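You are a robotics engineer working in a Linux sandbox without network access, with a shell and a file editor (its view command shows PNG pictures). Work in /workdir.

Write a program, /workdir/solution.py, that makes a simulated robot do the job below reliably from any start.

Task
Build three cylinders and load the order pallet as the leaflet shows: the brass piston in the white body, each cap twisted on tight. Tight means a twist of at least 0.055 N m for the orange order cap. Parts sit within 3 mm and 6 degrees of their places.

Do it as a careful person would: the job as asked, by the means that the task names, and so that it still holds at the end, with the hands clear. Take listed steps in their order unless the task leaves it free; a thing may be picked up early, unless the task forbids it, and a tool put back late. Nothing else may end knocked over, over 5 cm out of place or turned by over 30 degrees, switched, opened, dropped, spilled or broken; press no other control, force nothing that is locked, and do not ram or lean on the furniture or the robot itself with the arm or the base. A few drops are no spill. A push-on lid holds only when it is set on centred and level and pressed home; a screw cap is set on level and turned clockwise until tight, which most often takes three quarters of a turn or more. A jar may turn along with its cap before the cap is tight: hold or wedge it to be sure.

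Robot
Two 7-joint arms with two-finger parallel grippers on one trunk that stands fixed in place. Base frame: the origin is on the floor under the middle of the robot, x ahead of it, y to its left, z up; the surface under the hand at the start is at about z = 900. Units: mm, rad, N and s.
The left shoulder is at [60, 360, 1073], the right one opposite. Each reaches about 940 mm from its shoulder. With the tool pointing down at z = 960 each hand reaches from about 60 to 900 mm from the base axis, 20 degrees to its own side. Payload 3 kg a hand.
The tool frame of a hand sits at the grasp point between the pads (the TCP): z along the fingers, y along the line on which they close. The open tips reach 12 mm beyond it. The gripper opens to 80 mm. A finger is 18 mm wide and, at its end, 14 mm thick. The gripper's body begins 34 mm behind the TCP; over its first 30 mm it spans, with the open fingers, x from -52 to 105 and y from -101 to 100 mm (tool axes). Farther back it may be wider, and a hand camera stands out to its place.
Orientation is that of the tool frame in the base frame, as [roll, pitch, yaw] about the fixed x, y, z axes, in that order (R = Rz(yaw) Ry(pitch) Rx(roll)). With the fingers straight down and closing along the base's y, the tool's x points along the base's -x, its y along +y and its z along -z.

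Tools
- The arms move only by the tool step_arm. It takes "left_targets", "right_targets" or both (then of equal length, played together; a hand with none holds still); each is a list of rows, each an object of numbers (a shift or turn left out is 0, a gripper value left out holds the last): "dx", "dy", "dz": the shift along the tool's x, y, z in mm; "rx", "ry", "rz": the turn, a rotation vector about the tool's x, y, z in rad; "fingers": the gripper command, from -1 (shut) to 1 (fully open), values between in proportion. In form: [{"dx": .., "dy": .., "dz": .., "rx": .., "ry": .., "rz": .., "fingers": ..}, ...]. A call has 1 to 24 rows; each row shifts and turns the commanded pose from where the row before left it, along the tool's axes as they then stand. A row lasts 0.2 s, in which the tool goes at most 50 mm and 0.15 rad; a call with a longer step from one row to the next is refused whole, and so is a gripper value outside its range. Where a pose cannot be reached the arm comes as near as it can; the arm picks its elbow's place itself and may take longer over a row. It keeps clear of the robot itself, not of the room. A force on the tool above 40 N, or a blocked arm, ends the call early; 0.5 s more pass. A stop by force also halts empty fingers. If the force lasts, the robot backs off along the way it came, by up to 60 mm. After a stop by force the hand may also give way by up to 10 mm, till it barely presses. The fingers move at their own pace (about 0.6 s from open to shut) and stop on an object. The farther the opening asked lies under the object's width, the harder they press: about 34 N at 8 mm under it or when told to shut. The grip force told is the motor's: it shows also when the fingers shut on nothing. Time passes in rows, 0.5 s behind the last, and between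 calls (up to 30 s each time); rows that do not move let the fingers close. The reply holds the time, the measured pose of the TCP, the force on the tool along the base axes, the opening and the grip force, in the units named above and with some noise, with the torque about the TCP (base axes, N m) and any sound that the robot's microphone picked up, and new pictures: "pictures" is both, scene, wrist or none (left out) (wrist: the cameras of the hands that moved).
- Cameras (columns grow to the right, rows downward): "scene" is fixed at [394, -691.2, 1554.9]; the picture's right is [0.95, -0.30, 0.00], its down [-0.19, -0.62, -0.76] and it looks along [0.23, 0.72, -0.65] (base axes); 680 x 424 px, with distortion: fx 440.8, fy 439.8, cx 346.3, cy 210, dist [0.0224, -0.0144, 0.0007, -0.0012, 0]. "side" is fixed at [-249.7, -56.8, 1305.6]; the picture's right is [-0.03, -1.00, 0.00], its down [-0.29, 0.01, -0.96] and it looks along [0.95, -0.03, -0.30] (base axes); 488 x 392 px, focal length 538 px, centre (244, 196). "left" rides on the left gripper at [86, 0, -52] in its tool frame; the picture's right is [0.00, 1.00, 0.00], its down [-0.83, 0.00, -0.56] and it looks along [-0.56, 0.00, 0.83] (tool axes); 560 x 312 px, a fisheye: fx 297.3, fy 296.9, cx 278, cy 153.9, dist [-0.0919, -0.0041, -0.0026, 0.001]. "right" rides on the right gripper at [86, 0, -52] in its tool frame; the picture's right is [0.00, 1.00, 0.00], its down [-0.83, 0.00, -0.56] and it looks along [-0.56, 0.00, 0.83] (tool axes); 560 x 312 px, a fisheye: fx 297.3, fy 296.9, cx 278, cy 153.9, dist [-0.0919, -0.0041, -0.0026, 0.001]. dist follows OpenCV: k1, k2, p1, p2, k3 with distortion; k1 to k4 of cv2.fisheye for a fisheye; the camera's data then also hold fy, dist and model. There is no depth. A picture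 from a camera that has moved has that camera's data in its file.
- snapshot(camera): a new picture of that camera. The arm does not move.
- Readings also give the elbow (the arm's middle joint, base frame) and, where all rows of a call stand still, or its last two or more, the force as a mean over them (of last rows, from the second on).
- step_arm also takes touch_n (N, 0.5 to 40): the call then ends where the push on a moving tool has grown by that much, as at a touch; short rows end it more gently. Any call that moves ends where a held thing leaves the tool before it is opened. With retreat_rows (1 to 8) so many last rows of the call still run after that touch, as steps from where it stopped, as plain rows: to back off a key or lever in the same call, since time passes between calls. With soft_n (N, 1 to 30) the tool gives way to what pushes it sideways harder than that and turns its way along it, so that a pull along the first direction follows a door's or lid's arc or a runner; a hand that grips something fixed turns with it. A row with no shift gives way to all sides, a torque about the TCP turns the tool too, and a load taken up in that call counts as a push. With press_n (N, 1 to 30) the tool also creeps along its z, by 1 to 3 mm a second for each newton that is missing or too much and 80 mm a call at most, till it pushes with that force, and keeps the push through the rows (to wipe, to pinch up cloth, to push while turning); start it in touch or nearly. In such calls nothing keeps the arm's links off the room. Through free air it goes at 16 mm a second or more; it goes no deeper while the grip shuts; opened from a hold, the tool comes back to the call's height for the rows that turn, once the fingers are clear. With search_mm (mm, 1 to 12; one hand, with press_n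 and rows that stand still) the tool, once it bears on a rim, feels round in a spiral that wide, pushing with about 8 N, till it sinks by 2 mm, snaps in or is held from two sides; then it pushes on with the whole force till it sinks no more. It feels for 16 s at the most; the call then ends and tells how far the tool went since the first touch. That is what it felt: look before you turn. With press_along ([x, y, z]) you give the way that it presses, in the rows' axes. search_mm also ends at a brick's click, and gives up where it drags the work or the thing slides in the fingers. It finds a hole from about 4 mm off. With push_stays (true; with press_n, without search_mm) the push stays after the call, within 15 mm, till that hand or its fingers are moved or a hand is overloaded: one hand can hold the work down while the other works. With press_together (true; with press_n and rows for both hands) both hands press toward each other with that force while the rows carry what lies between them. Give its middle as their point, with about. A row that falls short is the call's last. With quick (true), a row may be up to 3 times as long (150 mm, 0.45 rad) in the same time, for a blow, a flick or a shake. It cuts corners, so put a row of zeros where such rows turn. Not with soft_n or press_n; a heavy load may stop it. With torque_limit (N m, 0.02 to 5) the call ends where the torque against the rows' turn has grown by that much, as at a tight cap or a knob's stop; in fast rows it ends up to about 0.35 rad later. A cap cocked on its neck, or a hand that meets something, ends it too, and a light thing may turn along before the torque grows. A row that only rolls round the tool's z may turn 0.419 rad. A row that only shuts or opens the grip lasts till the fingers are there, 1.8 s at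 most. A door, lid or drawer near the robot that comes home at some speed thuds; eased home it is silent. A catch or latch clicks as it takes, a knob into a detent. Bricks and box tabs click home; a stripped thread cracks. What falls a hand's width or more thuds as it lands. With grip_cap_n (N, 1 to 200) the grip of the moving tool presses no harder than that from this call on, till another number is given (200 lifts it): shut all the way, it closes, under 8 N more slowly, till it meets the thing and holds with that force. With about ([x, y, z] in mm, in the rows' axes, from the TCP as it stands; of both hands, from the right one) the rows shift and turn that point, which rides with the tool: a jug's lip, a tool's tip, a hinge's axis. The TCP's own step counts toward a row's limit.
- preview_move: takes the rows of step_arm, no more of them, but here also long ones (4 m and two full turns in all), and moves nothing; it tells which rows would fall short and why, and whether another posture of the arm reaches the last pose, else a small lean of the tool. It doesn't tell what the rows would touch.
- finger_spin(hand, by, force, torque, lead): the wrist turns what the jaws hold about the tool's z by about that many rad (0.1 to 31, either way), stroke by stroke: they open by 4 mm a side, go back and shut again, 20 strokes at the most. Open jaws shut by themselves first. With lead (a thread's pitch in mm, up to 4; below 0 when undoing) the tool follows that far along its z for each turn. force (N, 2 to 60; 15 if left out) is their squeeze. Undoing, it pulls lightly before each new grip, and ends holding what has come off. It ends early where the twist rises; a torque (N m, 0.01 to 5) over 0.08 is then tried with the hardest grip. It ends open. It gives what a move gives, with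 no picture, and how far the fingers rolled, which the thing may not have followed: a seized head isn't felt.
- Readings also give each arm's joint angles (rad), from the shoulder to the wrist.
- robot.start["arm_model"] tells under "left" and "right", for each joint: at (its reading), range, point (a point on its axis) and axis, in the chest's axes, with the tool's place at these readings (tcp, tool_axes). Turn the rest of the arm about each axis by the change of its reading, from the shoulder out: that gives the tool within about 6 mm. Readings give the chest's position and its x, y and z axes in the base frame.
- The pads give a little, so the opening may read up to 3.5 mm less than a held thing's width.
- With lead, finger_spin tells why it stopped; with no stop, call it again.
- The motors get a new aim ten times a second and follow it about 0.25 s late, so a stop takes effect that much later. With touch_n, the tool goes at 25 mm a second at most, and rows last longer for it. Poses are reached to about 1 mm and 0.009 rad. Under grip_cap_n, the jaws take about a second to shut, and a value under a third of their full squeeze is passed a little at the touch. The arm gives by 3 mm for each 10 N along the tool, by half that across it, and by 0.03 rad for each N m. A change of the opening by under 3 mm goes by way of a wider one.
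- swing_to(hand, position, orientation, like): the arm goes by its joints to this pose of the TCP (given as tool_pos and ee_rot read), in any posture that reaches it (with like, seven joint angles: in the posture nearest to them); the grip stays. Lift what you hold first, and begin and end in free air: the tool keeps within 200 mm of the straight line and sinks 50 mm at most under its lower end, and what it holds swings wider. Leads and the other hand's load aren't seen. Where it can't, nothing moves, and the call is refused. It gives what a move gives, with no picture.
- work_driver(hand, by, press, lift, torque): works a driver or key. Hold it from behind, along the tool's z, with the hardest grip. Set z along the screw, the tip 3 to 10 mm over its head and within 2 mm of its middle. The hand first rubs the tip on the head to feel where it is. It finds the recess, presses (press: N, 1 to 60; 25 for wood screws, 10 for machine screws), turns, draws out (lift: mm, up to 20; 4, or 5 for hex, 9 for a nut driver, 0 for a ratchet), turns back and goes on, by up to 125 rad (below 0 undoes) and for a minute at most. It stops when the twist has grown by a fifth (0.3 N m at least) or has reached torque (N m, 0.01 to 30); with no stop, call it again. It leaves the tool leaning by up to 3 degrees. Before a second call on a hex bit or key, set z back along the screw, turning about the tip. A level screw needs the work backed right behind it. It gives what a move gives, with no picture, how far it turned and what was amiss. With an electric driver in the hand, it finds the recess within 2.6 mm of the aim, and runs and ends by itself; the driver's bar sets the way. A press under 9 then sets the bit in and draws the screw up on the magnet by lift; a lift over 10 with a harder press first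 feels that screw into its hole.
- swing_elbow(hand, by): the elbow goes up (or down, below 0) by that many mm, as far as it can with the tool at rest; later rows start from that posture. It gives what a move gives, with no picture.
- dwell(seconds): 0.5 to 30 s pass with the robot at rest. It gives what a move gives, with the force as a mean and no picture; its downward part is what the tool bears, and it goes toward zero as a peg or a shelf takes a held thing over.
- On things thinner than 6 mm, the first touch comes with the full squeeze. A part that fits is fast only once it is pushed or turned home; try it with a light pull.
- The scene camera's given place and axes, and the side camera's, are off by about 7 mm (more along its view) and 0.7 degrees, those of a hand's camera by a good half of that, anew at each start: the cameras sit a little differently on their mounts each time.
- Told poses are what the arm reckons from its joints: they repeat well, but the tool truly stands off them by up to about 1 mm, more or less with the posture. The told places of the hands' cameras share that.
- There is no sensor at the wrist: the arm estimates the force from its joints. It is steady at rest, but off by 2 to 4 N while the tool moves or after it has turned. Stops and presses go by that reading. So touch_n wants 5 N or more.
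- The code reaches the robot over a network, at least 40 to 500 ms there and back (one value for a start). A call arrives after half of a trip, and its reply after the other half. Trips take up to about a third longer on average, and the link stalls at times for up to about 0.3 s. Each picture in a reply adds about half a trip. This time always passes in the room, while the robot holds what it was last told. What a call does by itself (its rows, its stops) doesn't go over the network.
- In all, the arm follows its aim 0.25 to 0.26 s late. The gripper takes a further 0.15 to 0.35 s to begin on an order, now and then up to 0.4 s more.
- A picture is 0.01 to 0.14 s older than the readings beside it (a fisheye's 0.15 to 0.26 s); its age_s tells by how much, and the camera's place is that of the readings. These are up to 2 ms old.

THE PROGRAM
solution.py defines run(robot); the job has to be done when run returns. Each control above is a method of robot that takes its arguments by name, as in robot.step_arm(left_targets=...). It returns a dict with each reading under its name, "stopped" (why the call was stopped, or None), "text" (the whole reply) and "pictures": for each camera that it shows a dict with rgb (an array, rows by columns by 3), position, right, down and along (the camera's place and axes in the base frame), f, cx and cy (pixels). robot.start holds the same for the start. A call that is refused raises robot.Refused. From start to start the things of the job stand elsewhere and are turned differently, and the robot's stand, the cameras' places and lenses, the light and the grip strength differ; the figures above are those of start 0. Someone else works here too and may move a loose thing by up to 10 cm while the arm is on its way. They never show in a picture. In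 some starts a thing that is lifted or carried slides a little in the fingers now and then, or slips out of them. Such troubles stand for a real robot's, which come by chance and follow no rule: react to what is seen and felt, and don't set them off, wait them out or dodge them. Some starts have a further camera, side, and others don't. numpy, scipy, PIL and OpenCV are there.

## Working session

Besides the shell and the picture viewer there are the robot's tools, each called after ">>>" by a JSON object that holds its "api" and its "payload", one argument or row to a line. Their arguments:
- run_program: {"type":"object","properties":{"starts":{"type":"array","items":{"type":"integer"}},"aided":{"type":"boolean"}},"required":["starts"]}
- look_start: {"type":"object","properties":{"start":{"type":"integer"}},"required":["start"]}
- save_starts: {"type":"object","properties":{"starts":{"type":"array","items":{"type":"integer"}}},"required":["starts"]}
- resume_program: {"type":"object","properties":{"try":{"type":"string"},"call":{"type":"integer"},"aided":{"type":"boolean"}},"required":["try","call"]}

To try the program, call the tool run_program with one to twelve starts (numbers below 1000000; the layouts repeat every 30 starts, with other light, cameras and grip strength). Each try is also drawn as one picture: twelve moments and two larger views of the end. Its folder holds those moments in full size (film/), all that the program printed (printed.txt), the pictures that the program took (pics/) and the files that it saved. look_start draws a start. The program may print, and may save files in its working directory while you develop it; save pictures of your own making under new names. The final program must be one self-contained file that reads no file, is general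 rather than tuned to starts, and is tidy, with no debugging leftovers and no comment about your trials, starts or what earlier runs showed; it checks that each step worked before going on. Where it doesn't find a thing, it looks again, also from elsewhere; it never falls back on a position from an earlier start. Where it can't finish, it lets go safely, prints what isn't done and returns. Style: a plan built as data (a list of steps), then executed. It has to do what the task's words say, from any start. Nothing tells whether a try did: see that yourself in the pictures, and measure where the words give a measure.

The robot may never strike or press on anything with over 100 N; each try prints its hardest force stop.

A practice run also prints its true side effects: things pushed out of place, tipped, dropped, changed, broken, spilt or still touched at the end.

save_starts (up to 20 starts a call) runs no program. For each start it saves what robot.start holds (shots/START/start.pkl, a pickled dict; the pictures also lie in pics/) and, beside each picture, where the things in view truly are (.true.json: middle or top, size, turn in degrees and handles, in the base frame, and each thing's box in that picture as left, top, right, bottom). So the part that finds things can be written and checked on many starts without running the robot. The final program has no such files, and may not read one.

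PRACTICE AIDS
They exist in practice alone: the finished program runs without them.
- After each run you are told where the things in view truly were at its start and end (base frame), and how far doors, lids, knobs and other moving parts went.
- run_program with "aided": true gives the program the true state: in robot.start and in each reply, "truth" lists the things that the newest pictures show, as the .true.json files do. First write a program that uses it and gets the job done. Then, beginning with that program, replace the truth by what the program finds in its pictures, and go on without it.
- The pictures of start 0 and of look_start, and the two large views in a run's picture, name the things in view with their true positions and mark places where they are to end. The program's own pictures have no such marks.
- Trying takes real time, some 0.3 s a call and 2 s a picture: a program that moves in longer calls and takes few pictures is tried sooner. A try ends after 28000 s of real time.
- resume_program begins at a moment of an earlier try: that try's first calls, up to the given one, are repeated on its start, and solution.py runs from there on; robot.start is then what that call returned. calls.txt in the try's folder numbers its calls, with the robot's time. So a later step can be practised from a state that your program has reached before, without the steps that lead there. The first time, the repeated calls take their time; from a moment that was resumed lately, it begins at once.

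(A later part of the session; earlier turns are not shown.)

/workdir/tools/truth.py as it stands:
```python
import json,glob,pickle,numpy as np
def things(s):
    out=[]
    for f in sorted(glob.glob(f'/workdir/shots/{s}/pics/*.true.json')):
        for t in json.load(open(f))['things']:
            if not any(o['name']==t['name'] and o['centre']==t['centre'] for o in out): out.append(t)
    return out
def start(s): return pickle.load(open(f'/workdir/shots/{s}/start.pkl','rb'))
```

```bash
cd /workdir && cat src/b1_vision.py src/b2_things.py
```

```text
# ---------------------------------------------------------------- pictures

# hue and its tolerance in degrees, least and most saturation
COLOURS = {
    'red': (1, 10, 0.40, 9), 'orange': (20, 9, 0.55, 9), 'brass': (45, 14, 0.27, 0.80),
    'yellow': (46, 11, 0.64, 9), 'beige': (39, 16, 0.18, 0.62),
    'green': (137, 40, 0.25, 9), 'blue': (-139, 28, 0.42, 9),
}
CHROMA = np.array([[1, -0.5, -0.5], [0, 0.866, -0.866]], np.float32)


def ramp(x, width):
    return np.clip(0.5 + x / width, 0, 1)


def white_balance(rgb):
    """Channel gains that make most of a picture grey."""
    pixels = rgb[::4, ::4].reshape(-1, 3).astype(np.float32)
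    pixels = pixels[(pixels.min(1) > 25) & (pixels.max(1) < 250)]
    if len(pixels) < 100:
        return np.ones(3, np.float32)
    return 1 / np.median(pixels / pixels.mean(1, keepdims=True), axis=0)


class View:
    """A picture, its camera, and the things known to block its sight."""

    def __init__(self, picture, balance=None):
        self.lens = {key: picture.get(key) for key in ('f', 'fy', 'cx', 'cy', 'dist', 'model')}
        self.rgb = picture['rgb'].astype(np.float32) * (white_balance(picture['rgb']) if balance is None else balance)
        u, _, v = np.linalg.svd(np.array([picture['right'], picture['down'], picture['along']], float).T)
        self.told = self.camera = Pose(np.array(picture['position'], float), u @ v)
        self.blockers, self.layers = [], {}

    def project(self, points, camera=None):
        q, lens = (camera or self.camera).local(points), self.lens
        r = np.hypot(q[..., 0], q[..., 1]) + 1e-9
        if lens['model'] == 'fisheye':
            angle, k = np.minimum(np.arctan2(r, q[..., 2]), 1.5), lens['dist']
            a2 = angle * angle
            scale = angle * (1 + a2 * (k[0] + a2 * (k[1] + a2 * (k[2] + a2 * k[3])))) / r
        else:
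            scale = 1 / np.maximum(q[..., 2], r / 3)
            if lens['dist'] is not None:
                a2 = np.minimum((r * scale) ** 2, 1)
                scale = scale * (1 + a2 * (lens['dist'][0] + a2 * lens['dist'][1]))
        return np.stack([lens['f'] * scale * q[..., 0] + lens['cx'],
                         (lens['fy'] or lens['f']) * scale * q[..., 1] + lens['cy']], -1)

    def shows(self, pixels, border=5):
        height, width = self.rgb.shape[:2]
        x, y = pixels[..., 0], pixels[..., 1]
        inside = (x > border) & (x < width - border) & (y > border) & (y < height - border)
        if self.lens['model'] == 'fisheye':
            inside &= np.hypot(x - self.lens['cx'], y - self.lens['cy']) < 0.92 * self.lens['f']
        return inside

    def sees(self, points, blockers=()):
        seen = self.shows(self.project(points))
        for blocker in (*self.blockers, *blockers):
            seen &= ~blocker.hides(self.camera.p, points)
        return seen

    def layer(self, tone, linear=False):
        """How much each pixel has this tone; a linear layer keeps blurred edges in their true place."""
        if (tone, linear) not in self.layers:
            self.layers[tone, linear] = self.make_layer(tone, linear).astype(np.float32)
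        return self.layers[tone, linear]

    def make_layer(self, tone, linear):
        if tone in ('light', 'dark'):
            grey, sign = self.rgb.mean(2), 1 if tone == 'light' else -1
            return sign * (grey if linear else 2.5 * np.log(cv2.GaussianBlur(grey, (0, 0), 0.6) + 12))
        hue, tolerance, least, most = COLOURS[tone]
        along = np.array([math.cos(math.radians(hue)), math.sin(math.radians(hue))], np.float32)
        if linear:
            return self.rgb @ (along @ CHROMA)
        smooth = cv2.GaussianBlur(self.rgb, (0, 0), 0.7)
        chroma = smooth @ CHROMA.T
        strength, aside = chroma @ along, np.abs(chroma @ [-along[1], along[0]])
        saturation = strength / (smooth.mean(2) + 4)
        return (ramp(tolerance - np.degrees(np.arctan2(aside, strength)), 0.6 * tolerance)
                * ramp(saturation - least, 0.6 * least) * ramp(most - saturation, 0.15))


def sample(image, pixels):
    shape = pixels.shape[:-1]
    rows = pixels.reshape(shape[0], -1, 2).astype(np.float32)
    values = cv2.remap(image, rows, None, cv2.INTER_LINEAR, borderMode=cv2.BORDER_REPLICATE)
    return values.reshape(shape + image.shape[2:])


# ---------------------------------------------------------------- shapes

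def facing(points, tangents, outward, eye):
    """Edge points with tangents so directed that the edge's own tone lies on one side in every picture."""
    side = np.sign((np.cross(tangents, outward) * (points - eye)).sum(1))
    return points, tangents * side[:, None]


def ring(x, y, z, radius, count):
    """A level circle as points, tangents and outward directions; a radius below 0 turns it inside out."""
    out = spokes(count)
    return [x, y, z] + abs(radius) * out, np.cross(UP, out), math.copysign(1, radius) * out


def line(a, b, outward, step):
    count = max(3, round(math.dist(a, b) / step))
    points = np.linspace(a, b, 2 * count + 1)[1::2]
    return points, np.tile(unit(np.subtract(b, a)), (count, 1)), np.tile(np.asarray(outward, float), (count, 1))


def rectangle(x0, x1, y0, y1, z, step, corner=1.5):
    return [line([x0, y0 + corner, z], [x0, y1 - corner, z], [-1, 0, 0], step),
            line([x1, y0 + corner, z], [x1, y1 - corner, z], [1, 0, 0], step),
            line([x0 + corner, y0, z], [x1 - corner, y0, z], [0, -1, 0], step),
            line([x0 + corner, y1, z], [x1 - corner, y1, z], [0, 1, 0], step)]


def joined(pieces):
    return [np.vstack(arrays) for arrays in zip(*pieces)]


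class Drawing:
    """Fixed edges by tone, the boxes that block sight, and points of the surface."""

    def __init__(self, strokes, boxes, cloud):
        self.strokes = {tone: joined(pieces) for tone, pieces in strokes.items()}
        self.boxes, self.cloud = np.array(boxes, float), cloud

    def edges(self, eye):
        return [(tone, *facing(*stroke, eye)) for tone, stroke in self.strokes.items()]

    def hides(self, eye, points):
        hidden = np.zeros(len(points), bool)
        for low, high in self.boxes:
            hidden |= box_hides(eye, points, low, high)
        return hidden


class Lathe:
    """A stack of cylinders (radius, bottom, top) of one tone, with rings drawn on its top face."""

    def __init__(self, tone, stack, rings=(), outline=True):
        self.tone, self.stack, self.rings, self.outline = tone, stack, rings, outline
        self.radius, self.height = max(c[0] for c in stack), stack[-1][2]
        self.cloud = np.vstack([spokes(max(6, round(1.5 * r))) * r + UP * z for radius, bottom, top in stack
                                for r in span(radius, 0, 7) for z in ((bottom, top) if r == radius else (top,))])

    def hides(self, eye, points, margin=1.0, skip=None):
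        hidden = np.zeros(len(points), bool)
        for index, (radius, bottom, top) in enumerate(self.stack):
            if index != skip:
                hidden |= cylinder_hides(eye, points, radius + margin, bottom - margin, top + margin)
        return hidden

    def silhouette(self, eye):
        pieces = []
        for index, (radius, bottom, top) in enumerate(self.stack):
            own = []
            for z, up in ((bottom, -1), (top, 1)):
                points, tangents, out = ring(0, 0, z, radius, int(12 + 1.8 * radius))
                keep = ((out * (eye - points)).sum(1) > 0) != (up * (eye[2] - z) > 0)
                own.append((points[keep], tangents[keep], out[keep] + up * UP))
            distance = math.hypot(eye[0], eye[1])
            for side in (-1, 1) if distance > 1.5 * radius else ():
                angle = math.atan2(eye[1], eye[0]) + side * math.acos(radius / distance)
                out = np.array([math.cos(angle), math.sin(angle), 0])
                own.append(line(radius * out + UP * bottom, radius * out + UP * top, out, 2.5))
            points, tangents, out = joined(own)
            free = cylinder_free = np.ones(len(points), bool)
            if len(self.stack) > 1:
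                free = cylinder_free & ~self.hides(eye, eye + 2 * (points - eye), 0.6, skip=index)
            pieces.append((points[free], tangents[free], out[free]))
        return joined(pieces)

    def edges(self, eye):
        found = [(self.tone, *facing(*self.silhouette(eye), eye))] if self.outline else []
        if self.rings and eye[2] > self.height + 0.25 * math.hypot(eye[0], eye[1]):
            circles = joined([ring(0, 0, self.height, r, int(8 + 1.4 * abs(r))) for r in self.rings])
            found.append(('light', *facing(*circles, eye)))
        return found


@dataclass(eq=False)
class Thing:
    shape: object
    pose: Pose
    name: str = ''
    score: float = 0.0

    def hides(self, eye, points):
        return self.shape.hides(self.pose.local(eye), self.pose.local(points))

    @property
    def cloud(self):
        return self.pose(self.shape.cloud)

    @property
    def middle(self):
        return self.pose(UP * self.shape.height / 2)


# ---------------------------------------------------------------- fitting shapes to pictures

def visible_edges(shape, pose, view, blockers):
    """The edges that this view should show, in the shape's frame, and their share of all edges."""
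    edges, total = [], 0
    for tone, points, tangents in shape.edges(pose.local(view.camera.p)):
        seen = view.sees(pose(points), blockers)
        total += len(points)
        if seen.any():
            edges.append((tone, points[seen], tangents[seen]))
    return edges, sum(len(edge[1]) for edge in edges) / max(total, 1)


def pixels_and_normals(view, points, tangents):
    pixels = view.project(points)
    along = unit(view.project(points + 0.2 * tangents) - pixels)
    return pixels, np.stack([-along[..., 1], along[..., 0]], -1)


def contrast(shape, pose, shifts, views, blockers=(), reach=1.6):
    """How well the views show the shape's edges, from -1 to 1, for each shift of the pose."""
    total, count = np.zeros(len(shifts)), 0
    for view in views:
        for tone, points, tangents in visible_edges(shape, pose, view, blockers)[0]:
            pixels, normals = pixels_and_normals(view, pose(points) + shifts[:, None], tangents @ pose.R.T)
            layer = view.layer(tone)
            step = sample(layer, pixels - reach * normals) - sample(layer, pixels + reach * normals)
            total += (np.tanh(2 * step) * view.shows(pixels)).sum(1)
            count += len(points)
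    return total / max(count, 20)


def search(shape, poses, radius, step, views, blockers=(), reach=1.6):
    """The best of these poses, each shifted sideways by up to radius, with its contrast."""
    offsets = np.arange(-(radius // step), radius // step + 1) * step
    shifts, best = grid(offsets, offsets, [0]), (-1.0, poses[0])
    for pose in poses:
        scores = contrast(shape, pose, shifts, views, blockers, reach)
        if scores.max() > best[0]:
            best = scores.max(), pose.moved(shifts[scores.argmax()])
    return best


def find_edges(shape, pose, view, blockers, reach):
    """Looks across each expected edge: the points found, their pixels and normals, and how many were sought."""
    steps, found, sought = np.arange(-reach - 2, reach + 2.1, 0.5), [], 0
    for tone, points, tangents in visible_edges(shape, pose, view, blockers)[0]:
        pixels, normals = pixels_and_normals(view, pose(points), tangents @ pose.R.T)
        across = pixels[:, None] + steps[:, None] * normals[:, None]
        slope = -2 * gaussian_filter1d(sample(view.layer(tone, True), across), 1.4, axis=1, order=1)
        slope /= sample(view.layer('light', True), across).mean(1, keepdims=True) + 20
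        rows, peak = np.arange(len(points)), 4 + slope[:, 4:-4].argmax(1)
        before, at, after = (slope[rows, peak + k] for k in (-1, 0, 1))
        offset = steps[peak] + 0.25 * (before - after) / np.minimum(before - 2 * at + after, -1e-6)
        good = (at > 0.025) & (at >= before) & (at >= after)
        if tone in COLOURS:
            good &= sample(view.layer(tone), pixels + (offset[:, None] - 2) * normals) > 0.3
        found.append((points[good], (pixels + offset[:, None] * normals)[good], normals[good]))
        sought += len(points)
    return (*(joined(found) if found else (np.zeros((0, 3)), np.zeros((0, 2)), np.zeros((0, 2)))), sought)


def misses(view, pose, marks, camera=None):
    points, pixels, normals, _ = marks
    return ((view.project(pose(points), camera) - pixels) * normals).sum(1)


def solve(errors, x, spread, scale):
    """Robust least squares on pixel errors; each unknown is drawn toward 0 within its spread."""
    free = spread > 0

    def residuals(y):
        full = np.zeros(len(x))
        full[free] = y * spread[free]
        e = errors(full)
        return np.concatenate([np.sign(e) * scale * np.sqrt(np.log1p((e / scale) ** 2)), y])

    result = np.zeros(len(x))
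    result[free] = least_squares(residuals, x[free] / spread[free], max_nfev=12, xtol=1e-3).x * spread[free]
    return result


def refine(shape, pose, spread, views, blockers=(), reaches=(4, 2.5, 2), prior=None):
    """The pose that fits the edges best, and the share of the edges that lie where it puts them."""
    prior, spread = prior or pose, np.asarray(spread, float)
    x = np.concatenate([prior.local(pose.p), turn_vector(prior.R.T @ pose.R)])
    for reach in reaches:
        marks = [find_edges(shape, prior.nudged(x), view, blockers, reach) for view in views]

        def errors(y):
            tried = prior.nudged(y)
            return np.concatenate([misses(view, tried, m) for view, m in zip(views, marks)])

        x = solve(errors, x, spread, reach / 3)
    return prior.nudged(x), (np.abs(errors(x)) < 1.1).sum() / max(sum(m[3] for m in marks), 20)

# ---------------------------------------------------------------- the things of the job

PALLET_HEIGHT, POCKET_DEPTH, POCKET_RADIUS = 41.0, 6.5, 20.5
TRAY_FLOOR, TRAY_RIM = 3.9, 9.0
POCKETS = {'green': (32.9, 57.35), 'white': (32.9, -57.35), 'blue': (-32.9, -57.35), 'carrier': (-32.9, 57.35)}

PALLET = Drawing(
    {'dark': [ring(x, y, 0, POCKET_RADIUS, 36) for x, y in POCKETS.values()] + [ring(0, 0, 0, 2.4, 8)],
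     'green': rectangle(30.1, 50.05, -22, 22, 0, 3),
     'light': rectangle(-51.4, -38.4, -28.1, 24.05, 0, 3)},
    [[[-56, -84, -PALLET_HEIGHT], [56, 84, -0.3]], [[-62, -89, -PALLET_HEIGHT], [62, 89, -12]]],
    np.vstack([grid(span(-55, 55, 5), span(-83, 83, 5), [0]),
               grid([-61, 61], span(-88, 88, 5), [-12, -26]), grid(span(-61, 61, 5), [-88, 88], [-12, -26])]))


def tray(tone, depth, width):
    x, y = depth / 2, width / 2
    rim = np.vstack([grid([-x, 3 - x, x - 3, x], span(-y, y, 3), [TRAY_RIM]),
                     grid(span(-x, x, 3), [-y, 3 - y, y - 3, y], [TRAY_RIM])])
    shape = Drawing({tone: rectangle(-x, x, -y, y, TRAY_RIM - 1, 8, corner=10)}, [], rim)
    shape.half = np.array([x, y])
    return shape


class Easel(Drawing):
    """The leaflet: a sheet that leans back over its base plate.  Its frame lies in the middle of its foot."""
    LEAN, DEPTH, HALF, HEIGHT = 138.0, 193.0, 210.0, 265.0

    def __init__(self):
        y, slope = self.HALF, np.array([self.LEAN, 0, self.HEIGHT])
        sheet = np.vstack([grid([0], span(-y, y, 10), [0]) + t * slope for t in span(0, 1, 0.03)])
        sides = [line([0, side, 0], [0, side, 0] + slope / 2, [0, side, 0], 7) for side in (-y, y)]
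        super().__init__({'light': [line([0, -y, 1], [0, y, 1], [-1, 0, -1], 10), *sides]},
                         [[[-3, -y - 3, -5], [self.DEPTH + 5, y + 3, 14]]],
                         np.vstack([sheet, grid(span(0, self.DEPTH, 6), [-y, y], [2])]))

    def hides(self, eye, points):
        shear = np.array([[1, 0, 0], [0, 1, 0], [-self.LEAN / self.HEIGHT, 0, 1]])
        high = np.array([6, self.HALF + 3, self.HEIGHT + 3])
        return super().hides(eye, points) | box_hides(eye @ shear, points @ shear, [-6, -high[1], 0], high)


EASEL = Easel()
PARTS_TRAY, BODY_TRAY = tray('light', 156, 200), tray('beige', 156, 124)
KEY_SET = Drawing(
    {'red': [line([-18, -50, 0], [-18, 50, 0], [-1, 0, -1], 5), line([18, -50, 28], [18, 50, 28], [1, 0, 1], 5),
             *(line([-18, y, 0], [-18, y, 28], [0, y, 0], 4) for y in (-52.5, 52.5))]},
    [[[-20, -55, -2], [20, 55, 30]]], grid(span(-18, 18, 4), span(-52.5, 52.5, 4), [28]))


@dataclass(frozen=True, eq=False)
class Kind:
    shape: Lathe
    hold: float
    """Height of the finger tips over the foot when it is gripped."""
    width: float
    """Width at that height."""


def body(tone, height, bore):
    rings = (19.8, -17, 12.15, -bore) if tone == 'light' else (-17, 12.15, -bore)
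    return Lathe(tone, [(19.8, 0, height)], rings, outline=True)


KINDS = {
    'blue body': Kind(body('blue', 25, 10.5), 13, 39.6),
    'white body': Kind(body('light', 22, 8.65), 12, 39.6),
    'green body': Kind(body('green', 25, 10.5), 13, 39.6),
    'data carrier': Kind(Lathe('yellow', [(20, 0, 18)]), 10, 40),
    'brass piston': Kind(Lathe('brass', [(7.9, 0, 4), (3.75, 4, 21)]), 14, 7.5),
    'red piston': Kind(Lathe('red', [(9.8, 0, 4), (3.75, 4, 21)]), 14, 7.5),
    'spring': Kind(Lathe('dark', [(7.25, 0, 14)]), 8, 14.5),
    'cap': Kind(Lathe('orange', [(14.5, 0, 4.2), (20, 4.2, 8.3)]), 5.3, 40),
}
```

```bash
cd /workdir && cat src/c_reach.py src/d_find.py src/e_arm.py
```

```text
# ---------------------------------------------------------------- what an arm can reach, and what it would hit

FINGER_TIP, FINGER_HALF = 11.9, 9.0
CAMERA_PLACE, CAMERA_AXIS = np.array([86.0, 0.0, -52.0]), unit(np.array([-0.56, 0.0, 0.83]))
UPPER_ARM, FOREARM, WRIST_OFFSET, WRIST_BEHIND = 326.6, 392.8, 88.0, 207.0
FOREARM_BEND, ARM_RADIUS = 0.212, 62.0
LONGEST_REACH, EASY_REACH, SHORTEST_REACH = 714.0, 690.0, 235.0
ROLL_RANGE, LEAST_BEND = (-3.42, 1.85), 0.3
HAND_BOXES = np.array([
    [[-22, -104, -150], [22, 104, -34]],
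    [[-54, -19, -86], [-22, 19, -46]],
    [[72, -14, -85], [107, 14, -46]],
    [[22, -9, -105], [80, 9, -68]],
    [[-90, -70, -170], [60, 70, -112]],
], float)


def finger_boxes(opening):
    """Both fingers as boxes in the tool frame, the tips first."""
    half, boxes = opening / 2, []
    for width, thick, top, bottom in ((FINGER_HALF, 15, -8, FINGER_TIP), (10, 22, -16, -8), (11, 28, -34, -16)):
        boxes.append([[-width, half, top], [width, half + thick, bottom]])
        boxes.append([[-width, -half - thick, top], [width, -half, bottom]])
    return np.array(boxes, float)


class Reach:
    """An arm with its elbow up, in the plane through shoulder and wrist."""

    def __init__(self, shoulder):
        self.shoulder = np.asarray(shoulder, float)
        self.side = math.copysign(1, self.shoulder[1])

    def posture(self, tool):
        """Elbow, wrist, the point behind the hand, the wrist's bend and the hand's roll."""
        behind = tool.p - WRIST_BEHIND * tool.axis
        forearm = unit(behind - self.shoulder)
        for _ in range(3):
            ahead = unit(forearm - tool.axis * (forearm @ tool.axis))
            wrist = behind - WRIST_OFFSET * ahead
            length = np.linalg.norm(wrist - self.shoulder)
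            along = (wrist - self.shoulder) / length
            above = unit(UP - along * along[2])
            foot = min(UPPER_ARM, (UPPER_ARM ** 2 - FOREARM ** 2 + length ** 2) / (2 * length))
            rise = math.sqrt(max(0, UPPER_ARM ** 2 - foot ** 2))
            dip = math.atan2(rise, length - foot) + FOREARM_BEND
            forearm = along * math.cos(dip) - above * math.sin(dip)
        roll = self.side * math.atan2(-ahead @ tool.R[:, 1], -ahead @ tool.R[:, 0])
        middle = sum(ROLL_RANGE) / 2
        bend = math.copysign(math.acos(np.clip(forearm @ tool.axis, -1, 1)), ahead @ along)
        return self.shoulder + along * foot + above * rise, wrist, behind, bend, middle + wrap(roll - middle)

    def strain(self, tool):
        """0 for an easy pose, about 1 near the limits of the joints, inf beyond them."""
        _, wrist, _, bend, roll = self.posture(tool)
        length = np.linalg.norm(wrist - self.shoulder)
        spare = min(roll - ROLL_RANGE[0], ROLL_RANGE[1] - roll, bend - LEAST_BEND)
        if not SHORTEST_REACH < length < LONGEST_REACH or spare < 0:
            return math.inf
        return max(0, length - EASY_REACH) / (LONGEST_REACH - EASY_REACH) + max(0, 1 - spare / 0.35)

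    def bones(self, tool):
        """Points along the middle of wrist and forearm."""
        elbow, wrist, behind, _, _ = self.posture(tool)
        return np.vstack([np.linspace(behind, wrist, 3), np.linspace(wrist, elbow, 9)[1:]])

    def heading(self, tool):
        """The tool's heading, counted the way round that the wrist can roll."""
        out = tool.p - self.shoulder
        guess = math.atan2(out[1], out[0]) + self.side * self.posture(tool)[4]
        return guess + wrap(tool.heading - guess)

    def between(self, a, b, step=42.0, angle=0.14):
        """Poses from a (left out) to b, no farther apart than step and angle."""
        first, last = self.heading(a), self.heading(b)
        start, end = turn(-UP * first) @ a.R, turn(-UP * last) @ b.R
        tilt = turn_vector(start.T @ end)
        count = math.ceil(max(np.linalg.norm(b.p - a.p) / step,
                              (abs(last - first) + np.linalg.norm(tilt)) / angle, 1e-6))
        return [Pose(a.p + t * (b.p - a.p), turn(UP * (first + t * (last - first))) @ start @ turn(t * tilt))
                for t in np.arange(1, count + 1) / count]

    def clearance(self, tool, opening, cloud, table):
        """The least distance from fingers, hand and forearm to a cloud of points and to the table."""
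        local = tool.local(cloud[np.linalg.norm(cloud - tool.p, axis=1) < 230])
        boxes = np.vstack([finger_boxes(opening), HAND_BOXES])
        lowest = tool.p[2] + (boxes * tool.R[2]).min(1).sum(1)
        least = min(lowest[2:].min() - table, 8 * (lowest[:2].min() - table), 40)
        if len(local):
            least = min(least, box_distance(local[:, None], boxes[:, 0], boxes[:, 1]).min())
        tall = cloud[cloud[:, 2] > table + 90]
        if len(tall):
            least = min(least, np.linalg.norm(tall[:, None] - self.bones(tool), axis=2).min() - ARM_RADIUS)
        return least

# ---------------------------------------------------------------- finding things

def peaks(image, smooth, apart, least, most):
    """Rows and columns of the highest local maxima."""
    image = cv2.GaussianBlur(image, (0, 0), smooth)
    top = (image >= cv2.dilate(image, np.ones((apart, apart), np.uint8))) & (image > least)
    rows, columns = np.nonzero(top)
    order = np.argsort(-image[rows, columns])[:most]
    return list(zip(rows[order], columns[order]))


def plane(frame, xs, ys, z=0.0):
    return frame(grid(xs, ys, [z])).reshape(len(xs), len(ys), 3)


def pallet_guesses(views, top):
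    """Poses of the pallet, the likeliest first, from patches that may be its green label."""
    guesses, label = [], np.array([40.0, 0, 0])
    for view in views:
        points = plane(flat(0, 0, top), np.arange(100, 1100, 3), np.arange(-800, 800, 3))
        pixels = view.project(points)
        green = sample(view.layer('green'), pixels) * view.shows(pixels)
        for row, column in peaks(green, 3, 13, 0.35, 8):
            poses = [Pose(points[row, column] - turn(UP * a) @ label, turn(UP * a))
                     for a in np.radians(np.arange(0, 360, 10))]
            _, pose = search(PALLET, poses, 3, 3, [view], reach=3.5)
            poses = [pose.turned(a, pose(label)) for a in np.radians([-4, -2, 0, 2, 4])]
            guesses.append(search(PALLET, poses, 3, 1, [view], reach=2))
    return sorted(guesses, key=lambda guess: -guess[0])


def locate(shape, expected, radius, angle, views, blockers):
    """A large thing that stands somewhere near expected, or None."""
    poses = [expected.turned(a) for a in span(-angle, angle, 0.035)]
    _, pose = search(shape, poses, radius, 5, views, blockers, reach=4)
    score, pose = search(shape, [pose.turned(a) for a in span(-0.02, 0.02, 0.01)], 5, 1, views, blockers, reach=2)
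    return Thing(shape, pose, score=score) if score > 0.2 else None


def salience(view, tone):
    """Where in the picture a part of this tone may be."""
    if tone in COLOURS:
        return view.layer(tone)
    size = 15 if tone == 'dark' else 11
    return cv2.morphologyEx(view.layer(tone), cv2.MORPH_TOPHAT, np.ones((size, size), np.uint8))


def resting(shape, point, axis):
    """The pose of a part that has its middle over point, its axis along axis, and rests at point's height."""
    R = swing(UP, axis)
    lowest = min(z * axis[2] - r * math.hypot(*axis[:2]) for r, *ends in shape.stack for z in ends)
    return Pose(np.array([*(point - axis * shape.height / 2)[:2], point[2] - lowest]), R)


def fallen_axes(shape):
    """The directions that the axis of a part may have once it has fallen over."""
    (wide, _, shoulder), (narrow, _, top) = shape.stack[0], shape.stack[-1]
    droop = math.atan2(wide - narrow, top - shoulder) if wide > narrow else 0
    lying = list(spokes(12) * math.cos(droop) - UP * math.sin(droop))
    return lying if wide > narrow else [-UP] if wide < narrow else lying[:6]

# ---------------------------------------------------------------- driving an arm

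class Setback(Exception):
    """Something did not go as planned; the step may be tried again."""


class Fingers:
    """The fingers as something that blocks the hand camera's sight."""

    def __init__(self, tool, opening):
        self.tool, self.boxes = tool, finger_boxes(opening) + [[-0.7], [0.7]]

    def hides(self, eye, points):
        eye, points = self.tool.local(eye), self.tool.local(points)
        return np.any([box_hides(eye, points, low, high) for low, high in self.boxes], axis=0)


class Arm:
    """One arm.  Its poses are in the common frame, which differs from the told one by a small shift."""

    def __init__(self, robot, name):
        self.robot, self.name, self.reply = robot, name, robot.start
        chest = Pose(np.array(robot.start['chest position'], float), np.array(robot.start['chest axes'], float).T)
        self.reach = Reach(chest(robot.start['arm_model'][name]['point'][0]))
        self.shift, self.mount, self.balance = np.zeros(3), np.zeros(6), None
        self.aim, self.doubt = self.tool, 1.0
        self.home = Pose(self.reach.shoulder + [340, 40 * self.reach.side, 150], fingers_down(0))

    def read(self, key):
        return np.array(self.reply[f'{self.name}_{key}'], float)

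    @property
    def tool(self):
        return Pose(self.read('tool_pos') - self.shift, Rotation.from_euler('xyz', self.read('ee_rot')).as_matrix())

    @property
    def opening(self):
        return float(self.read('gripper_width'))

    def shift_frame(self, shift):
        self.shift, self.aim = self.shift + shift, self.aim.moved(-shift)

    def view(self, picture):
        view = View(picture, self.balance)
        view.told = view.told.moved(-self.shift)
        view.camera, view.tool = view.told.nudged(self.mount), self.tool
        view.blockers.append(Fingers(self.tool, self.opening))
        return view

    def rows(self, rows, **options):
        self.reply = self.robot.step_arm(**{f'{self.name}_targets': rows}, **options)
        return self.reply['stopped']

    def follow(self, poses, opening=None, look=False, **options):
        """Goes through these poses, one a row; tells why it stopped short, if it did."""
        rows, start = [], self.aim
        for before, pose in zip([start, *poses], poses):
            step = before.inverse() @ pose
            rows.append(dict(zip(('dx', 'dy', 'dz', 'rx', 'ry', 'rz'), map(float, (*step.p, *turn_vector(step.R))))))
        rows += [{} for _ in range(1 if look or not rows else 0)]
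        if opening is not None:
            rows[0]['fingers'] = float(np.clip(opening / 40 - 1, -1, 1))
        for first in range(0, len(rows), 24):
            pictures = 'wrist' if look and first + 24 >= len(rows) else 'none'
            stopped = self.rows(rows[first:first + 24], pictures=pictures, **options)
            if not stopped and 'out of reach' in self.reply['text']:
                stopped = 'out of reach'
            if stopped:
                break
        if stopped or 'press_n' in options:
            self.aim, self.doubt = self.tool, 2.0
        elif poses:
            self.reckon(poses[-1], np.linalg.norm(poses[-1].p - start.p))
        return stopped

    def reckon(self, aim, way):
        """Keeps track of the commanded pose, which is never told: the readings scatter round it."""
        self.aim = aim
        if way > 3 and np.linalg.norm(self.read('contact_force')) < 7:
            error = aim.inverse() @ self.tool
            self.doubt += (way / 250) ** 2 + (50 if np.linalg.norm(error.p) > 2 else 0)
            gain = self.doubt / (self.doubt + 1)
            self.doubt = self.doubt * (1 - gain) + 0.02
            self.aim = aim.nudged(gain * np.concatenate([error.p, turn_vector(error.R)]))

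    def go(self, goal, step=42.0, **options):
        return self.follow(self.reach.between(self.aim, goal, step), **options)

    def grip(self, opening):
        self.follow([], opening=opening)
        return self.opening

    def look(self):
        """The picture of the last call, or a new one."""
        pictures = self.reply.get('pictures') or {}
        if self.name not in pictures or self.reply.get('looked'):
            pictures = self.robot.snapshot(camera=self.name)['pictures']
        self.reply = {**self.reply, 'looked': True}
        return self.view(pictures[self.name])

    def feel_down(self, goal, step=4.0):
        """Goes down to goal unless it meets something first; tells how far above goal it ended."""
        for _ in range(3):
            before = self.tool.p[2]
            if not self.go(goal, step, touch_n=6):
                return 0.0
            if before - self.tool.p[2] < 0.7 and self.tool.p[2] - goal.p[2] < 30:
                break
            self.aim = Pose(np.array([*goal.p[:2], self.tool.p[2]]), goal.R)
        return self.tool.p[2] - goal.p[2]
```

```bash
cd /workdir && cat src/f_cell.py src/z_dev.py exp/d1.py tools/lib.py tools/build.sh
```

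```text
# ---------------------------------------------------------------- the work place

TABLE = 900.0
CARRY_HEIGHT = 105.0
HEADINGS = np.radians(np.arange(0, 360, 15))


class Cell:
    """The two arms and all that is known of the things on the table."""

    def __init__(self, robot):
        self.robot = robot
        self.arms = [Arm(robot, 'left'), Arm(robot, 'right')]
        self.workers, self.active = [], None
        self.pallet = self.easel = self.site = None
        self.trays, self.fixtures, self.loose, self.loaded = [], [], [], []
        self.table = TABLE

    def things(self, *without):
        everything = [self.pallet, self.easel, *self.fixtures, *self.loose, *self.loaded]
        return [thing for thing in everything if thing is not None and thing not in without]

    def cloud(self, *without):
        return np.vstack([np.zeros((0, 3))] + [thing.cloud for thing in self.things(*without)])

    # moving about

    def hub(self, arm, pose, height):
        """A place near pose where the hand can turn freely: nearer the shoulder, and in front of the leaflet."""
        out = (pose.p - arm.reach.shoulder) * [1, 1, 0]
        point = arm.reach.shoulder + unit(out) * np.clip(np.linalg.norm(out), 400, 620)
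        if self.site is not None:
            point = self.site(np.minimum(self.site.local(point), [10, math.inf, math.inf]))
        return Pose(np.array([*point[:2], height]), pose.R)

    def route(self, arm, goal):
        """Poses that lead to goal: up, across at a safe height, and down."""
        start, cloud, reach, best = arm.aim, self.cloud(), arm.reach, (-math.inf, None)
        if gap(start.p, goal.p) < 5 and np.linalg.norm(turn_vector(start.R.T @ goal.R)) < 0.05:
            return reach.between(start, goal)
        low = self.table + CARRY_HEIGHT
        a, b = (pose.at_height(max(pose.p[2], low)) for pose in (start, goal))
        ways = [[]]
        for height in (max(a.p[2], b.p[2]), low + 90):
            near, far = self.hub(arm, a, height), self.hub(arm, b, height)
            ways += [[far], [near], [near, far], [near, Pose(near.p, far.R)], [Pose(far.p, near.R), far]]
        for way in ways:
            stations = [a, *way, b]
            across = [pose for p, q in zip(stations, stations[1:]) for pose in reach.between(p, q)]
            rolls = [reach.posture(pose)[4] for pose in (a, *across)]
            room = min([reach.clearance(pose, 60, cloud, self.table) for pose in across[:-1]], default=40)
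            merit = min(room, 15) - 20 * sum(reach.strain(pose) == math.inf for pose in across[:-1])
            merit -= 100 * (np.abs(np.diff(rolls)).max(initial=0) > 1)
            if merit > best[0]:
                up = reach.between(start, a) if a.p[2] > start.p[2] + 0.5 else []
                best = merit, up + across + (reach.between(b, goal) if b.p[2] > goal.p[2] + 0.5 else [])
            if merit >= 15:
                break
        return best[1]

    def travel(self, arm, goal, opening=None, look=False):
        if self.active is not arm:
            for other in self.arms:
                if other is not arm:
                    self.park(other)
            self.active = arm
        for _ in range(2):
            stopped = arm.follow(self.route(arm, goal), opening=opening, look=look)
            if not stopped and np.linalg.norm(arm.tool.p - goal.p) < 3:
                return
            if stopped and stopped != 'out of reach':
                raise Setback(stopped)
            if stopped:
                self.swing(arm, self.hub(arm, goal, self.table + CARRY_HEIGHT + 90))
        raise Setback('the arm did not get there')

    def swing(self, arm, goal):
        """Gets an arm that is stuck at a joint's limit into another posture."""
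        arm.go(arm.tool.at_height(max(arm.tool.p[2], goal.p[2])))
        try:
            arm.reply = self.robot.swing_to(hand=arm.name, position=(goal.p + arm.shift).tolist(),
                                            orientation=Rotation.from_matrix(goal.R).as_euler('xyz').tolist())
        except self.robot.Refused as refusal:
            raise Setback(str(refusal))
        arm.aim, arm.doubt = arm.tool, 2.0

    def park(self, arm):
        if np.linalg.norm(arm.aim.p - arm.home.p) > 20:
            arm.follow(self.route(arm, arm.home))

    def viewpoints(self, arm, point, distance, headings, pitches):
        """The tool poses, with their strain, from which the camera sees point in its middle."""
        cloud, found = self.cloud(), []
        for heading in headings:
            for pitch in pitches:
                R = fingers_down(heading, pitch)
                tool = Pose(point - R @ (CAMERA_PLACE + distance * CAMERA_AXIS), R)
                strain = max(arm.reach.strain(pose) for pose in (tool, tool.raised(15)))
                if strain < 1 and arm.reach.clearance(tool, 80, cloud, self.table) > 18:
                    found.append((strain, tool))
        return found

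    def look_at(self, point, distance, heading):
        """A view of point from about this heading, by the arm that finds that easiest, or None."""
        options = []
        for arm in self.workers or self.arms:
            for strain, tool in self.viewpoints(arm, point, distance, heading + HEADINGS[::2], (-0.15, 0, 0.2)):
                cost = strain + abs(wrap(tool.heading - heading)) + abs(tool.R[2, 0] - 0.15)
                options.append((cost + 0.5 * (arm is not self.active), arm, tool))
        if not options:
            return None
        _, arm, tool = min(options, key=lambda option: option[0])
        self.travel(arm, tool, opening=80, look=True)
        return arm.look()

    # the pallet and the cameras

    def spot_pallet(self, view, expected):
        """The pallet's pose as this view shows it, sought near the expected one and then anywhere."""
        blockers = self.loaded
        score, pose = search(PALLET, [expected.turned(a) for a in (-0.05, 0, 0.05)], 14, 2, [view], blockers, 3)
        if score < 0.4:
            score, pose = (pallet_guesses([view], expected.p[2]) or [(0, None)])[0]
        if score < 0.4:
            return None
        pose, share = refine(PALLET, pose, [5, 5, 5, 0.02, 0.02, 0.05], [view], blockers, (5, 3, 2))
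        return pose if share > 0.5 else None

    def set_pallet(self, pose):
        self.pallet = Thing(PALLET, flat(*pose.p, pose.heading), 'pallet')

    def find_pallet(self):
        pictures, top = self.robot.start['pictures'], self.table + PALLET_HEIGHT
        hands = [arm.view(pictures[arm.name]) for arm in self.arms if arm.name in pictures]
        fixed = [View(picture) for name, picture in pictures.items() if name in ('scene', 'side')]
        guesses = pallet_guesses(hands, top)[:2] + pallet_guesses(fixed, top)[:2]
        guesses = [pose for score, pose in sorted(guesses, key=lambda guess: -guess[0]) if score > 0.45]
        sweep = [flat(550, y, top) for y in (0, 300, -300)]
        for guess in guesses + sweep:
            view = self.look_at(guess.p, 340 if guess in guesses else 460, guess.heading)
            pose = view and self.spot_pallet(view, guess)
            if pose:
                self.set_pallet(pose.at_height(top))
                self.site = self.pallet.pose.at_height(self.table)
                self.easel = Thing(EASEL, self.site @ flat(130, 35, 0), 'leaflet')
                return
        raise Setback('the pallet was not found')

    def calibration_poses(self, arm):
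        """Reachable views of the pallet that differ as much as they can, in the order of their headings."""
        pallet, options = self.pallet.pose, []
        for distance, pitches in ((175, (0, 0.3)), (185, (-0.3,)), (270, (0,))):
            headings = pallet.heading + np.radians(np.arange(-120, 121, 30))
            options += [(distance, tool) for _, tool in self.viewpoints(arm, pallet.p, distance, headings, pitches)]
        marks = [np.array([*tool.R[:, 1], 2 * tool.R[2, 0], distance / 130]) for distance, tool in options]
        chosen = list(range(min(1, len(options))))
        while chosen and len(chosen) < min(8, len(options)):
            chosen.append(int(np.argmax([min(np.linalg.norm(m - marks[i]) for i in chosen) for m in marks])))
        return sorted((options[i][1] for i in chosen), key=arm.reach.heading)

    def touch_pallet(self, arm):
        """The height of the pallet's plate, felt with the shut fingers."""
        pallet = self.pallet.pose
        poses = [Pose(pallet([8, 0, FINGER_TIP]), fingers_down(pallet.heading + heading)) for heading in HEADINGS]
        tool = min(poses, key=lambda pose: arm.reach.strain(pose.raised(60)) + abs(wrap(pose.heading - pallet.heading)))
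        if arm.reach.strain(tool.raised(60)) == math.inf:
            return None
        self.travel(arm, tool.raised(14), opening=0)
        short = arm.feel_down(tool.raised(-9), 2)
        height = arm.tool.p[2] - FINGER_TIP
        arm.go(tool.raised(40))
        return height if 1 < short < 17 else None

    def calibrate(self, arm):
        """Finds how this arm's camera sits on its mount; returns the pallet's pose as this arm tells it."""
        seen = []
        for tool in self.calibration_poses(arm):
            self.travel(arm, tool, opening=80, look=True)
            view = arm.look()
            pose = self.spot_pallet(view, self.pallet.pose)
            if pose is None:
                continue
            if gap(pose.p, self.pallet.pose.p) > 18 or abs(wrap(pose.heading - self.pallet.pose.heading)) > 0.1:
                self.set_pallet(pose.at_height(self.pallet.pose.p[2]))
                raise Setback('the pallet has moved')
            seen.append((view, find_edges(PALLET, pose, view, self.loaded, 2)))
        if len(seen) < 4:
            return None
        felt = self.touch_pallet(arm)
        start = self.pallet.pose.at_height(felt or self.pallet.pose.p[2])

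        def errors(x):
            return np.concatenate([misses(view, start.nudged(x[:6]), marks, view.told.nudged(x[6:]))
                                   for view, marks in seen])

        x, spread = np.zeros(12), np.array([5, 5, 0 if felt else 1, 0, 0, 0.03, 3, 3, 3, 0.01, 0.01, 0.01])
        for scale in (20, 3, 0.7):
            x = solve(errors, x, spread, scale)
        if np.median(np.abs(errors(x))) > 0.8:
            raise Setback('the views of the pallet disagree')
        arm.mount = x[6:]
        return start.nudged(x[:6])

    def set_up(self):
        """Calibrates each arm that reaches the pallet, and brings both into one frame."""
        nearest = sorted(self.arms, key=lambda arm: gap(arm.reach.shoulder, self.pallet.pose.p))
        for arm in nearest:
            if arm in self.workers or self.workers and gap(arm.reach.shoulder, self.pallet.pose.p) > 800:
                continue
            pose = self.calibrate(arm)
            if pose is None:
                continue
            if self.workers:
                arm.shift_frame(pose.p - self.pallet.pose.p)
            else:
                self.set_pallet(pose)
                self.table = pose.p[2] - PALLET_HEIGHT
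                self.site = self.pallet.pose.at_height(self.table)
            self.workers.append(arm)
        if not self.workers:
            raise Setback('no camera could be calibrated')

    def scan(self, places, heading=0.0):
        views = [self.look_at(self.site([x, y, 0]), 290, self.site.heading + heading) for x, y in places]
        return [view for view in views if view is not None]

    def find_fixtures(self, views):
        """Finds the leaflet, the trays and the key set, which the hand has to keep clear of."""
        def near(shape, x, y, radius):
            return locate(shape, self.site @ flat(x, y, 0), radius, 0.12, views, [self.pallet])

        self.easel = near(EASEL, 140, 35, 55) or self.easel
        self.trays = [tray for tray in (near(PARTS_TRAY, 10, -205, 40), near(BODY_TRAY, 10, 170, 40)) if tray]
        self.fixtures = [thing for thing in (*self.trays, near(KEY_SET, 115, 55, 40)) if thing]

    def floor(self, points):
        """The height of what lies under these points: table, tray or pallet."""
        z = np.full(np.shape(points)[:-1], self.table)
        for tray in self.trays:
            z = np.where((np.abs(tray.pose.local(points)[..., :2]) < tray.shape.half).all(-1), z + TRAY_FLOOR, z)
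        local = self.pallet.pose.local(points)[..., :2]
        z = np.where((np.abs(local) < [55, 83]).all(-1), self.pallet.pose.p[2], z)
        pocket = np.linalg.norm(np.abs(local) - POCKETS['green'], axis=-1) < POCKET_RADIUS - 6
        return z - POCKET_DEPTH * pocket

    def grounded(self, point):
        return np.array([*point[:2], float(self.floor(point))])

    def match(self, name, point, views, radius=8):
        """The part of this kind that best explains the views near point: upright if it can be, else fallen."""
        shape, ground = KINDS[name].shape, self.grounded(point)
        blockers = [self.pallet, self.easel, *self.fixtures, *self.loaded]
        views = sorted((view for view in views if view.sees(ground[None] + UP * shape.height / 2, blockers)[0]),
                       key=lambda view: np.linalg.norm(view.camera.p - ground))[:3]
        score, pose = search(shape, [resting(shape, ground, UP)], radius, 1.6, views, blockers)
        if 0.12 < score < 0.8:
            poses = [resting(shape, ground, axis) for axis in fallen_axes(shape)]
            other, fallen = search(shape, poses, 6, 2, views, blockers)
            other, fallen = search(shape, [fallen.turned(a, fallen(UP * shape.height / 2)) for a in (-0.17, 0, 0.17)],
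                                   1, 1, views, blockers)
            if other > score + 0.08:
                score, pose = other, fallen
        score, pose = search(shape, [pose], 1, 0.5, views, blockers)
        return Thing(shape, pose, name, score)

    def find_parts(self, views, names, on_pallet=False):
        """All loose parts of these kinds that the views show, the surest first."""
        points = plane(self.site, np.arange(-150, 330, 2), np.arange(-420, 460, 2))
        points[..., 2] = self.floor(points) + 9
        spots = {name: [] for name in names}
        for view in views:
            pixels = view.project(points)
            way = points - view.camera.p
            clear = view.shows(pixels) & (np.linalg.norm(way, axis=2) < np.minimum(-1.9 * way[..., 2], 430))
            clear[clear] = view.sees(points[clear], [self.pallet, self.easel, *self.fixtures, *self.loaded])
            if not on_pallet:
                clear &= points[..., 2] < self.table + 20
            for name in names:
                shape = KINDS[name].shape
                image = sample(salience(view, shape.tone), pixels) * clear
                for spot in peaks(image, shape.radius / 3, int(shape.radius) | 1, 0.1, 10):
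                    if all(gap(points[spot], other) > 5 for other in spots[name]):
                        spots[name].append(points[spot])
        found = [self.match(name, spot, views) for name in names for spot in spots[name]]
        parts = []
        for part in sorted(found, key=lambda part: -part.score):
            apart = all(gap(part.middle, other.middle) > 0.8 * (part.shape.radius + other.shape.radius)
                        for other in parts)
            if part.score > 0.2 and apart:
                parts.append(part)
        return parts

# ---- development only
import pickle, time, sys
np.set_printoptions(precision=2, suppress=True, linewidth=170)
class Logged:
    def __init__(s, robot):
        s.r = robot; s.start = robot.start; s.Refused = robot.Refused; s.log = []; s.last = robot.start
    def __getattr__(s, name):
        def call(**k):
            r = getattr(s.r, name)(**k)
            if 'clock' in r and 'left_tool_pos' in r: s.last = r
            e = {a: b for a, b in r.items() if a != 'pictures'}
            e['pictures'] = {c: {a: b for a, b in p.items() if a != 'rgb'} for c, p in (r.get('pictures') or {}).items()}
            s.log.append((name, k, e))
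            if r.get('stopped'): print('   #%d stopped: %s' % (len(s.log), r['stopped'][:110]))
            return r
        return call
VIEWS = []
_view = Arm.view
def _logged_view(self, picture):
    v = _view(self, picture)
    f = sys._getframe(2); names = []
    while f and len(names) < 3: names.append(f.f_code.co_name); f = f.f_back
    v.index = len(VIEWS)
    VIEWS.append(dict(png=cv2.imencode('.png', picture['rgb'])[1], pic={a: b for a, b in picture.items() if a != 'rgb'}, arm=self.name, mount=self.mount.copy(), shift=self.shift.copy(),
                      tool=(self.tool.p, self.tool.R), opening=self.opening, tag=names, call=len(self.robot.log), balance=self.balance, truth=self.robot.last.get('truth')))
    return v
Arm.view = _logged_view
def dump(robot, **extra):
    pickle.dump(dict(log=robot.log, views=VIEWS, **extra), open('log.pkl', 'wb'))
    print('\n' * 3000)
def run(robot):
    robot=Logged(robot); cell=Cell(robot)
    try:
        cell.find_pallet(); print('pallet',cell.pallet.pose.p,math.degrees(cell.pallet.pose.heading))
        cell.set_up()
        for a in cell.workers: print(a.name,a.mount[:3],np.degrees(a.mount[3:]),a.shift)
        print('pallet',cell.pallet.pose.p,math.degrees(cell.pallet.pose.heading),'t',robot.last['clock'],len(robot.log))
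        cell.scan([(0,260),(130,260),(100,20),(-30,20),(-10,-210),(160,-230)])
        print('t',robot.last['clock'],len(robot.log))
    finally:
        dump(robot,site=(cell.site.p,cell.site.R))
import sys,glob,os,time,pickle,json; sys.path.insert(0,'/workdir/tools')
from truth import things,start
from mont import mont,lab
exec(''.join(open(f).read() for f in sorted(glob.glob('/workdir/src/[a-y]*.py'))))
np.set_printoptions(precision=2,suppress=True,linewidth=170)
def loadpic(f):
    f=f[:-4] if f.endswith('.png') else f
    d=json.load(open(f+'.json')); d['rgb']=cv2.imread(f+'.png')[...,::-1].copy(); return d
def canvas(view,k=3):
    im=np.clip(view.rgb[...,::-1]*(150/max(60,np.percentile(view.rgb,80))),0,255).astype(np.uint8)
    return cv2.resize(im,None,fx=k,fy=k,interpolation=cv2.INTER_CUBIC)
def draw(im,view,shape,pose,k=3,col=(255,0,255),blockers=()):
    for tone,P,T in visible_edges(shape,pose,view,blockers)[0]:
        for q in view.project(pose(P)): cv2.circle(im,tuple(int(round(v)) for v in (q+.5)*k-.5),1,col,-1)
def crop(im,view,p,r,k=3):
    q=((view.project(np.asarray(p))+.5)*k).astype(int); return cv2.getRectSubPix(im,(2*r,2*r),tuple(map(float,q)))[::-1,::-1].copy()
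def truepallet(s):
    s%=30
    p=[t for t in things(s) if t['name']=='order pallet']
    p=p[0] if p else {'centre':{13:(653,-136),15:(583,-136)}[s],'yaw':135}
    return flat(*p['centre'][:2],940.7,math.radians(p['yaw']+180))
def loadrun(pat):
    r=sorted(glob.glob(f'/workdir/runs/{pat}*'))[-1]; D=pickle.load(open(r+'/log.pkl','rb')); D['dir']=r; return D
def mkview(e):
    p=dict(e['pic']); p['rgb']=cv2.imdecode(e['png'],1); v=View(p,e.get('balance'))
    v.told=v.told.moved(-e['shift']); v.camera=v.told.nudged(e['mount']); v.tool=Pose(*e['tool']); v.blockers.append(Fingers(v.tool,e['opening'])); v.e=e
    return v
def calls(D,a,b,h=None):
    for i,(n,k,r) in enumerate(D['log'][a-1:b],a):
        hh=h or ('left' if 'left_targets' in k else 'right')
        if hh+'_tool_pos' not in r: print(i,n); continue
        print(i,n[:5],hh[0],len(k.get(hh+'_targets',[])),{x:y for x,y in k.items() if 'targets' not in x and y!='none'},'t%.1f'%r['clock'],r[hh+'_tool_pos'],r[hh+'_contact_force'],r[hh+'_ft_torque'][2],r[hh+'_gripper_width'],r[hh+'_grip_force'],(r['stopped'] or '')[:18])
NAMES={'blue':'blue body','white':'white body','green':'green body','data':'data carrier','brass':'brass piston','red':'red piston','black':'spring','orange':'cap'}
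def tl(x): return (x['things'] if isinstance(x,dict) else x) or []
def mkcell(D):
    c=Cell.__new__(Cell); c.site=Pose(*D['site']); c.table=c.site.p[2]; c.pallet=Thing(PALLET,c.site.raised(PALLET_HEIGHT)); c.easel=Thing(EASEL,c.site@flat(130,35,0)); c.trays=[];c.fixtures=[];c.loose=[];c.loaded=[]; return c
#!/bin/bash
# build.sh [experiment]  -> solution.py
cd /workdir; if [ -z "$1" ]; then cat src/[a-y]*.py > solution.py; else cat src/[a-z]*.py exp/$1.py > solution.py; fi; python3 -c "import solution" && wc -l solution.py
```

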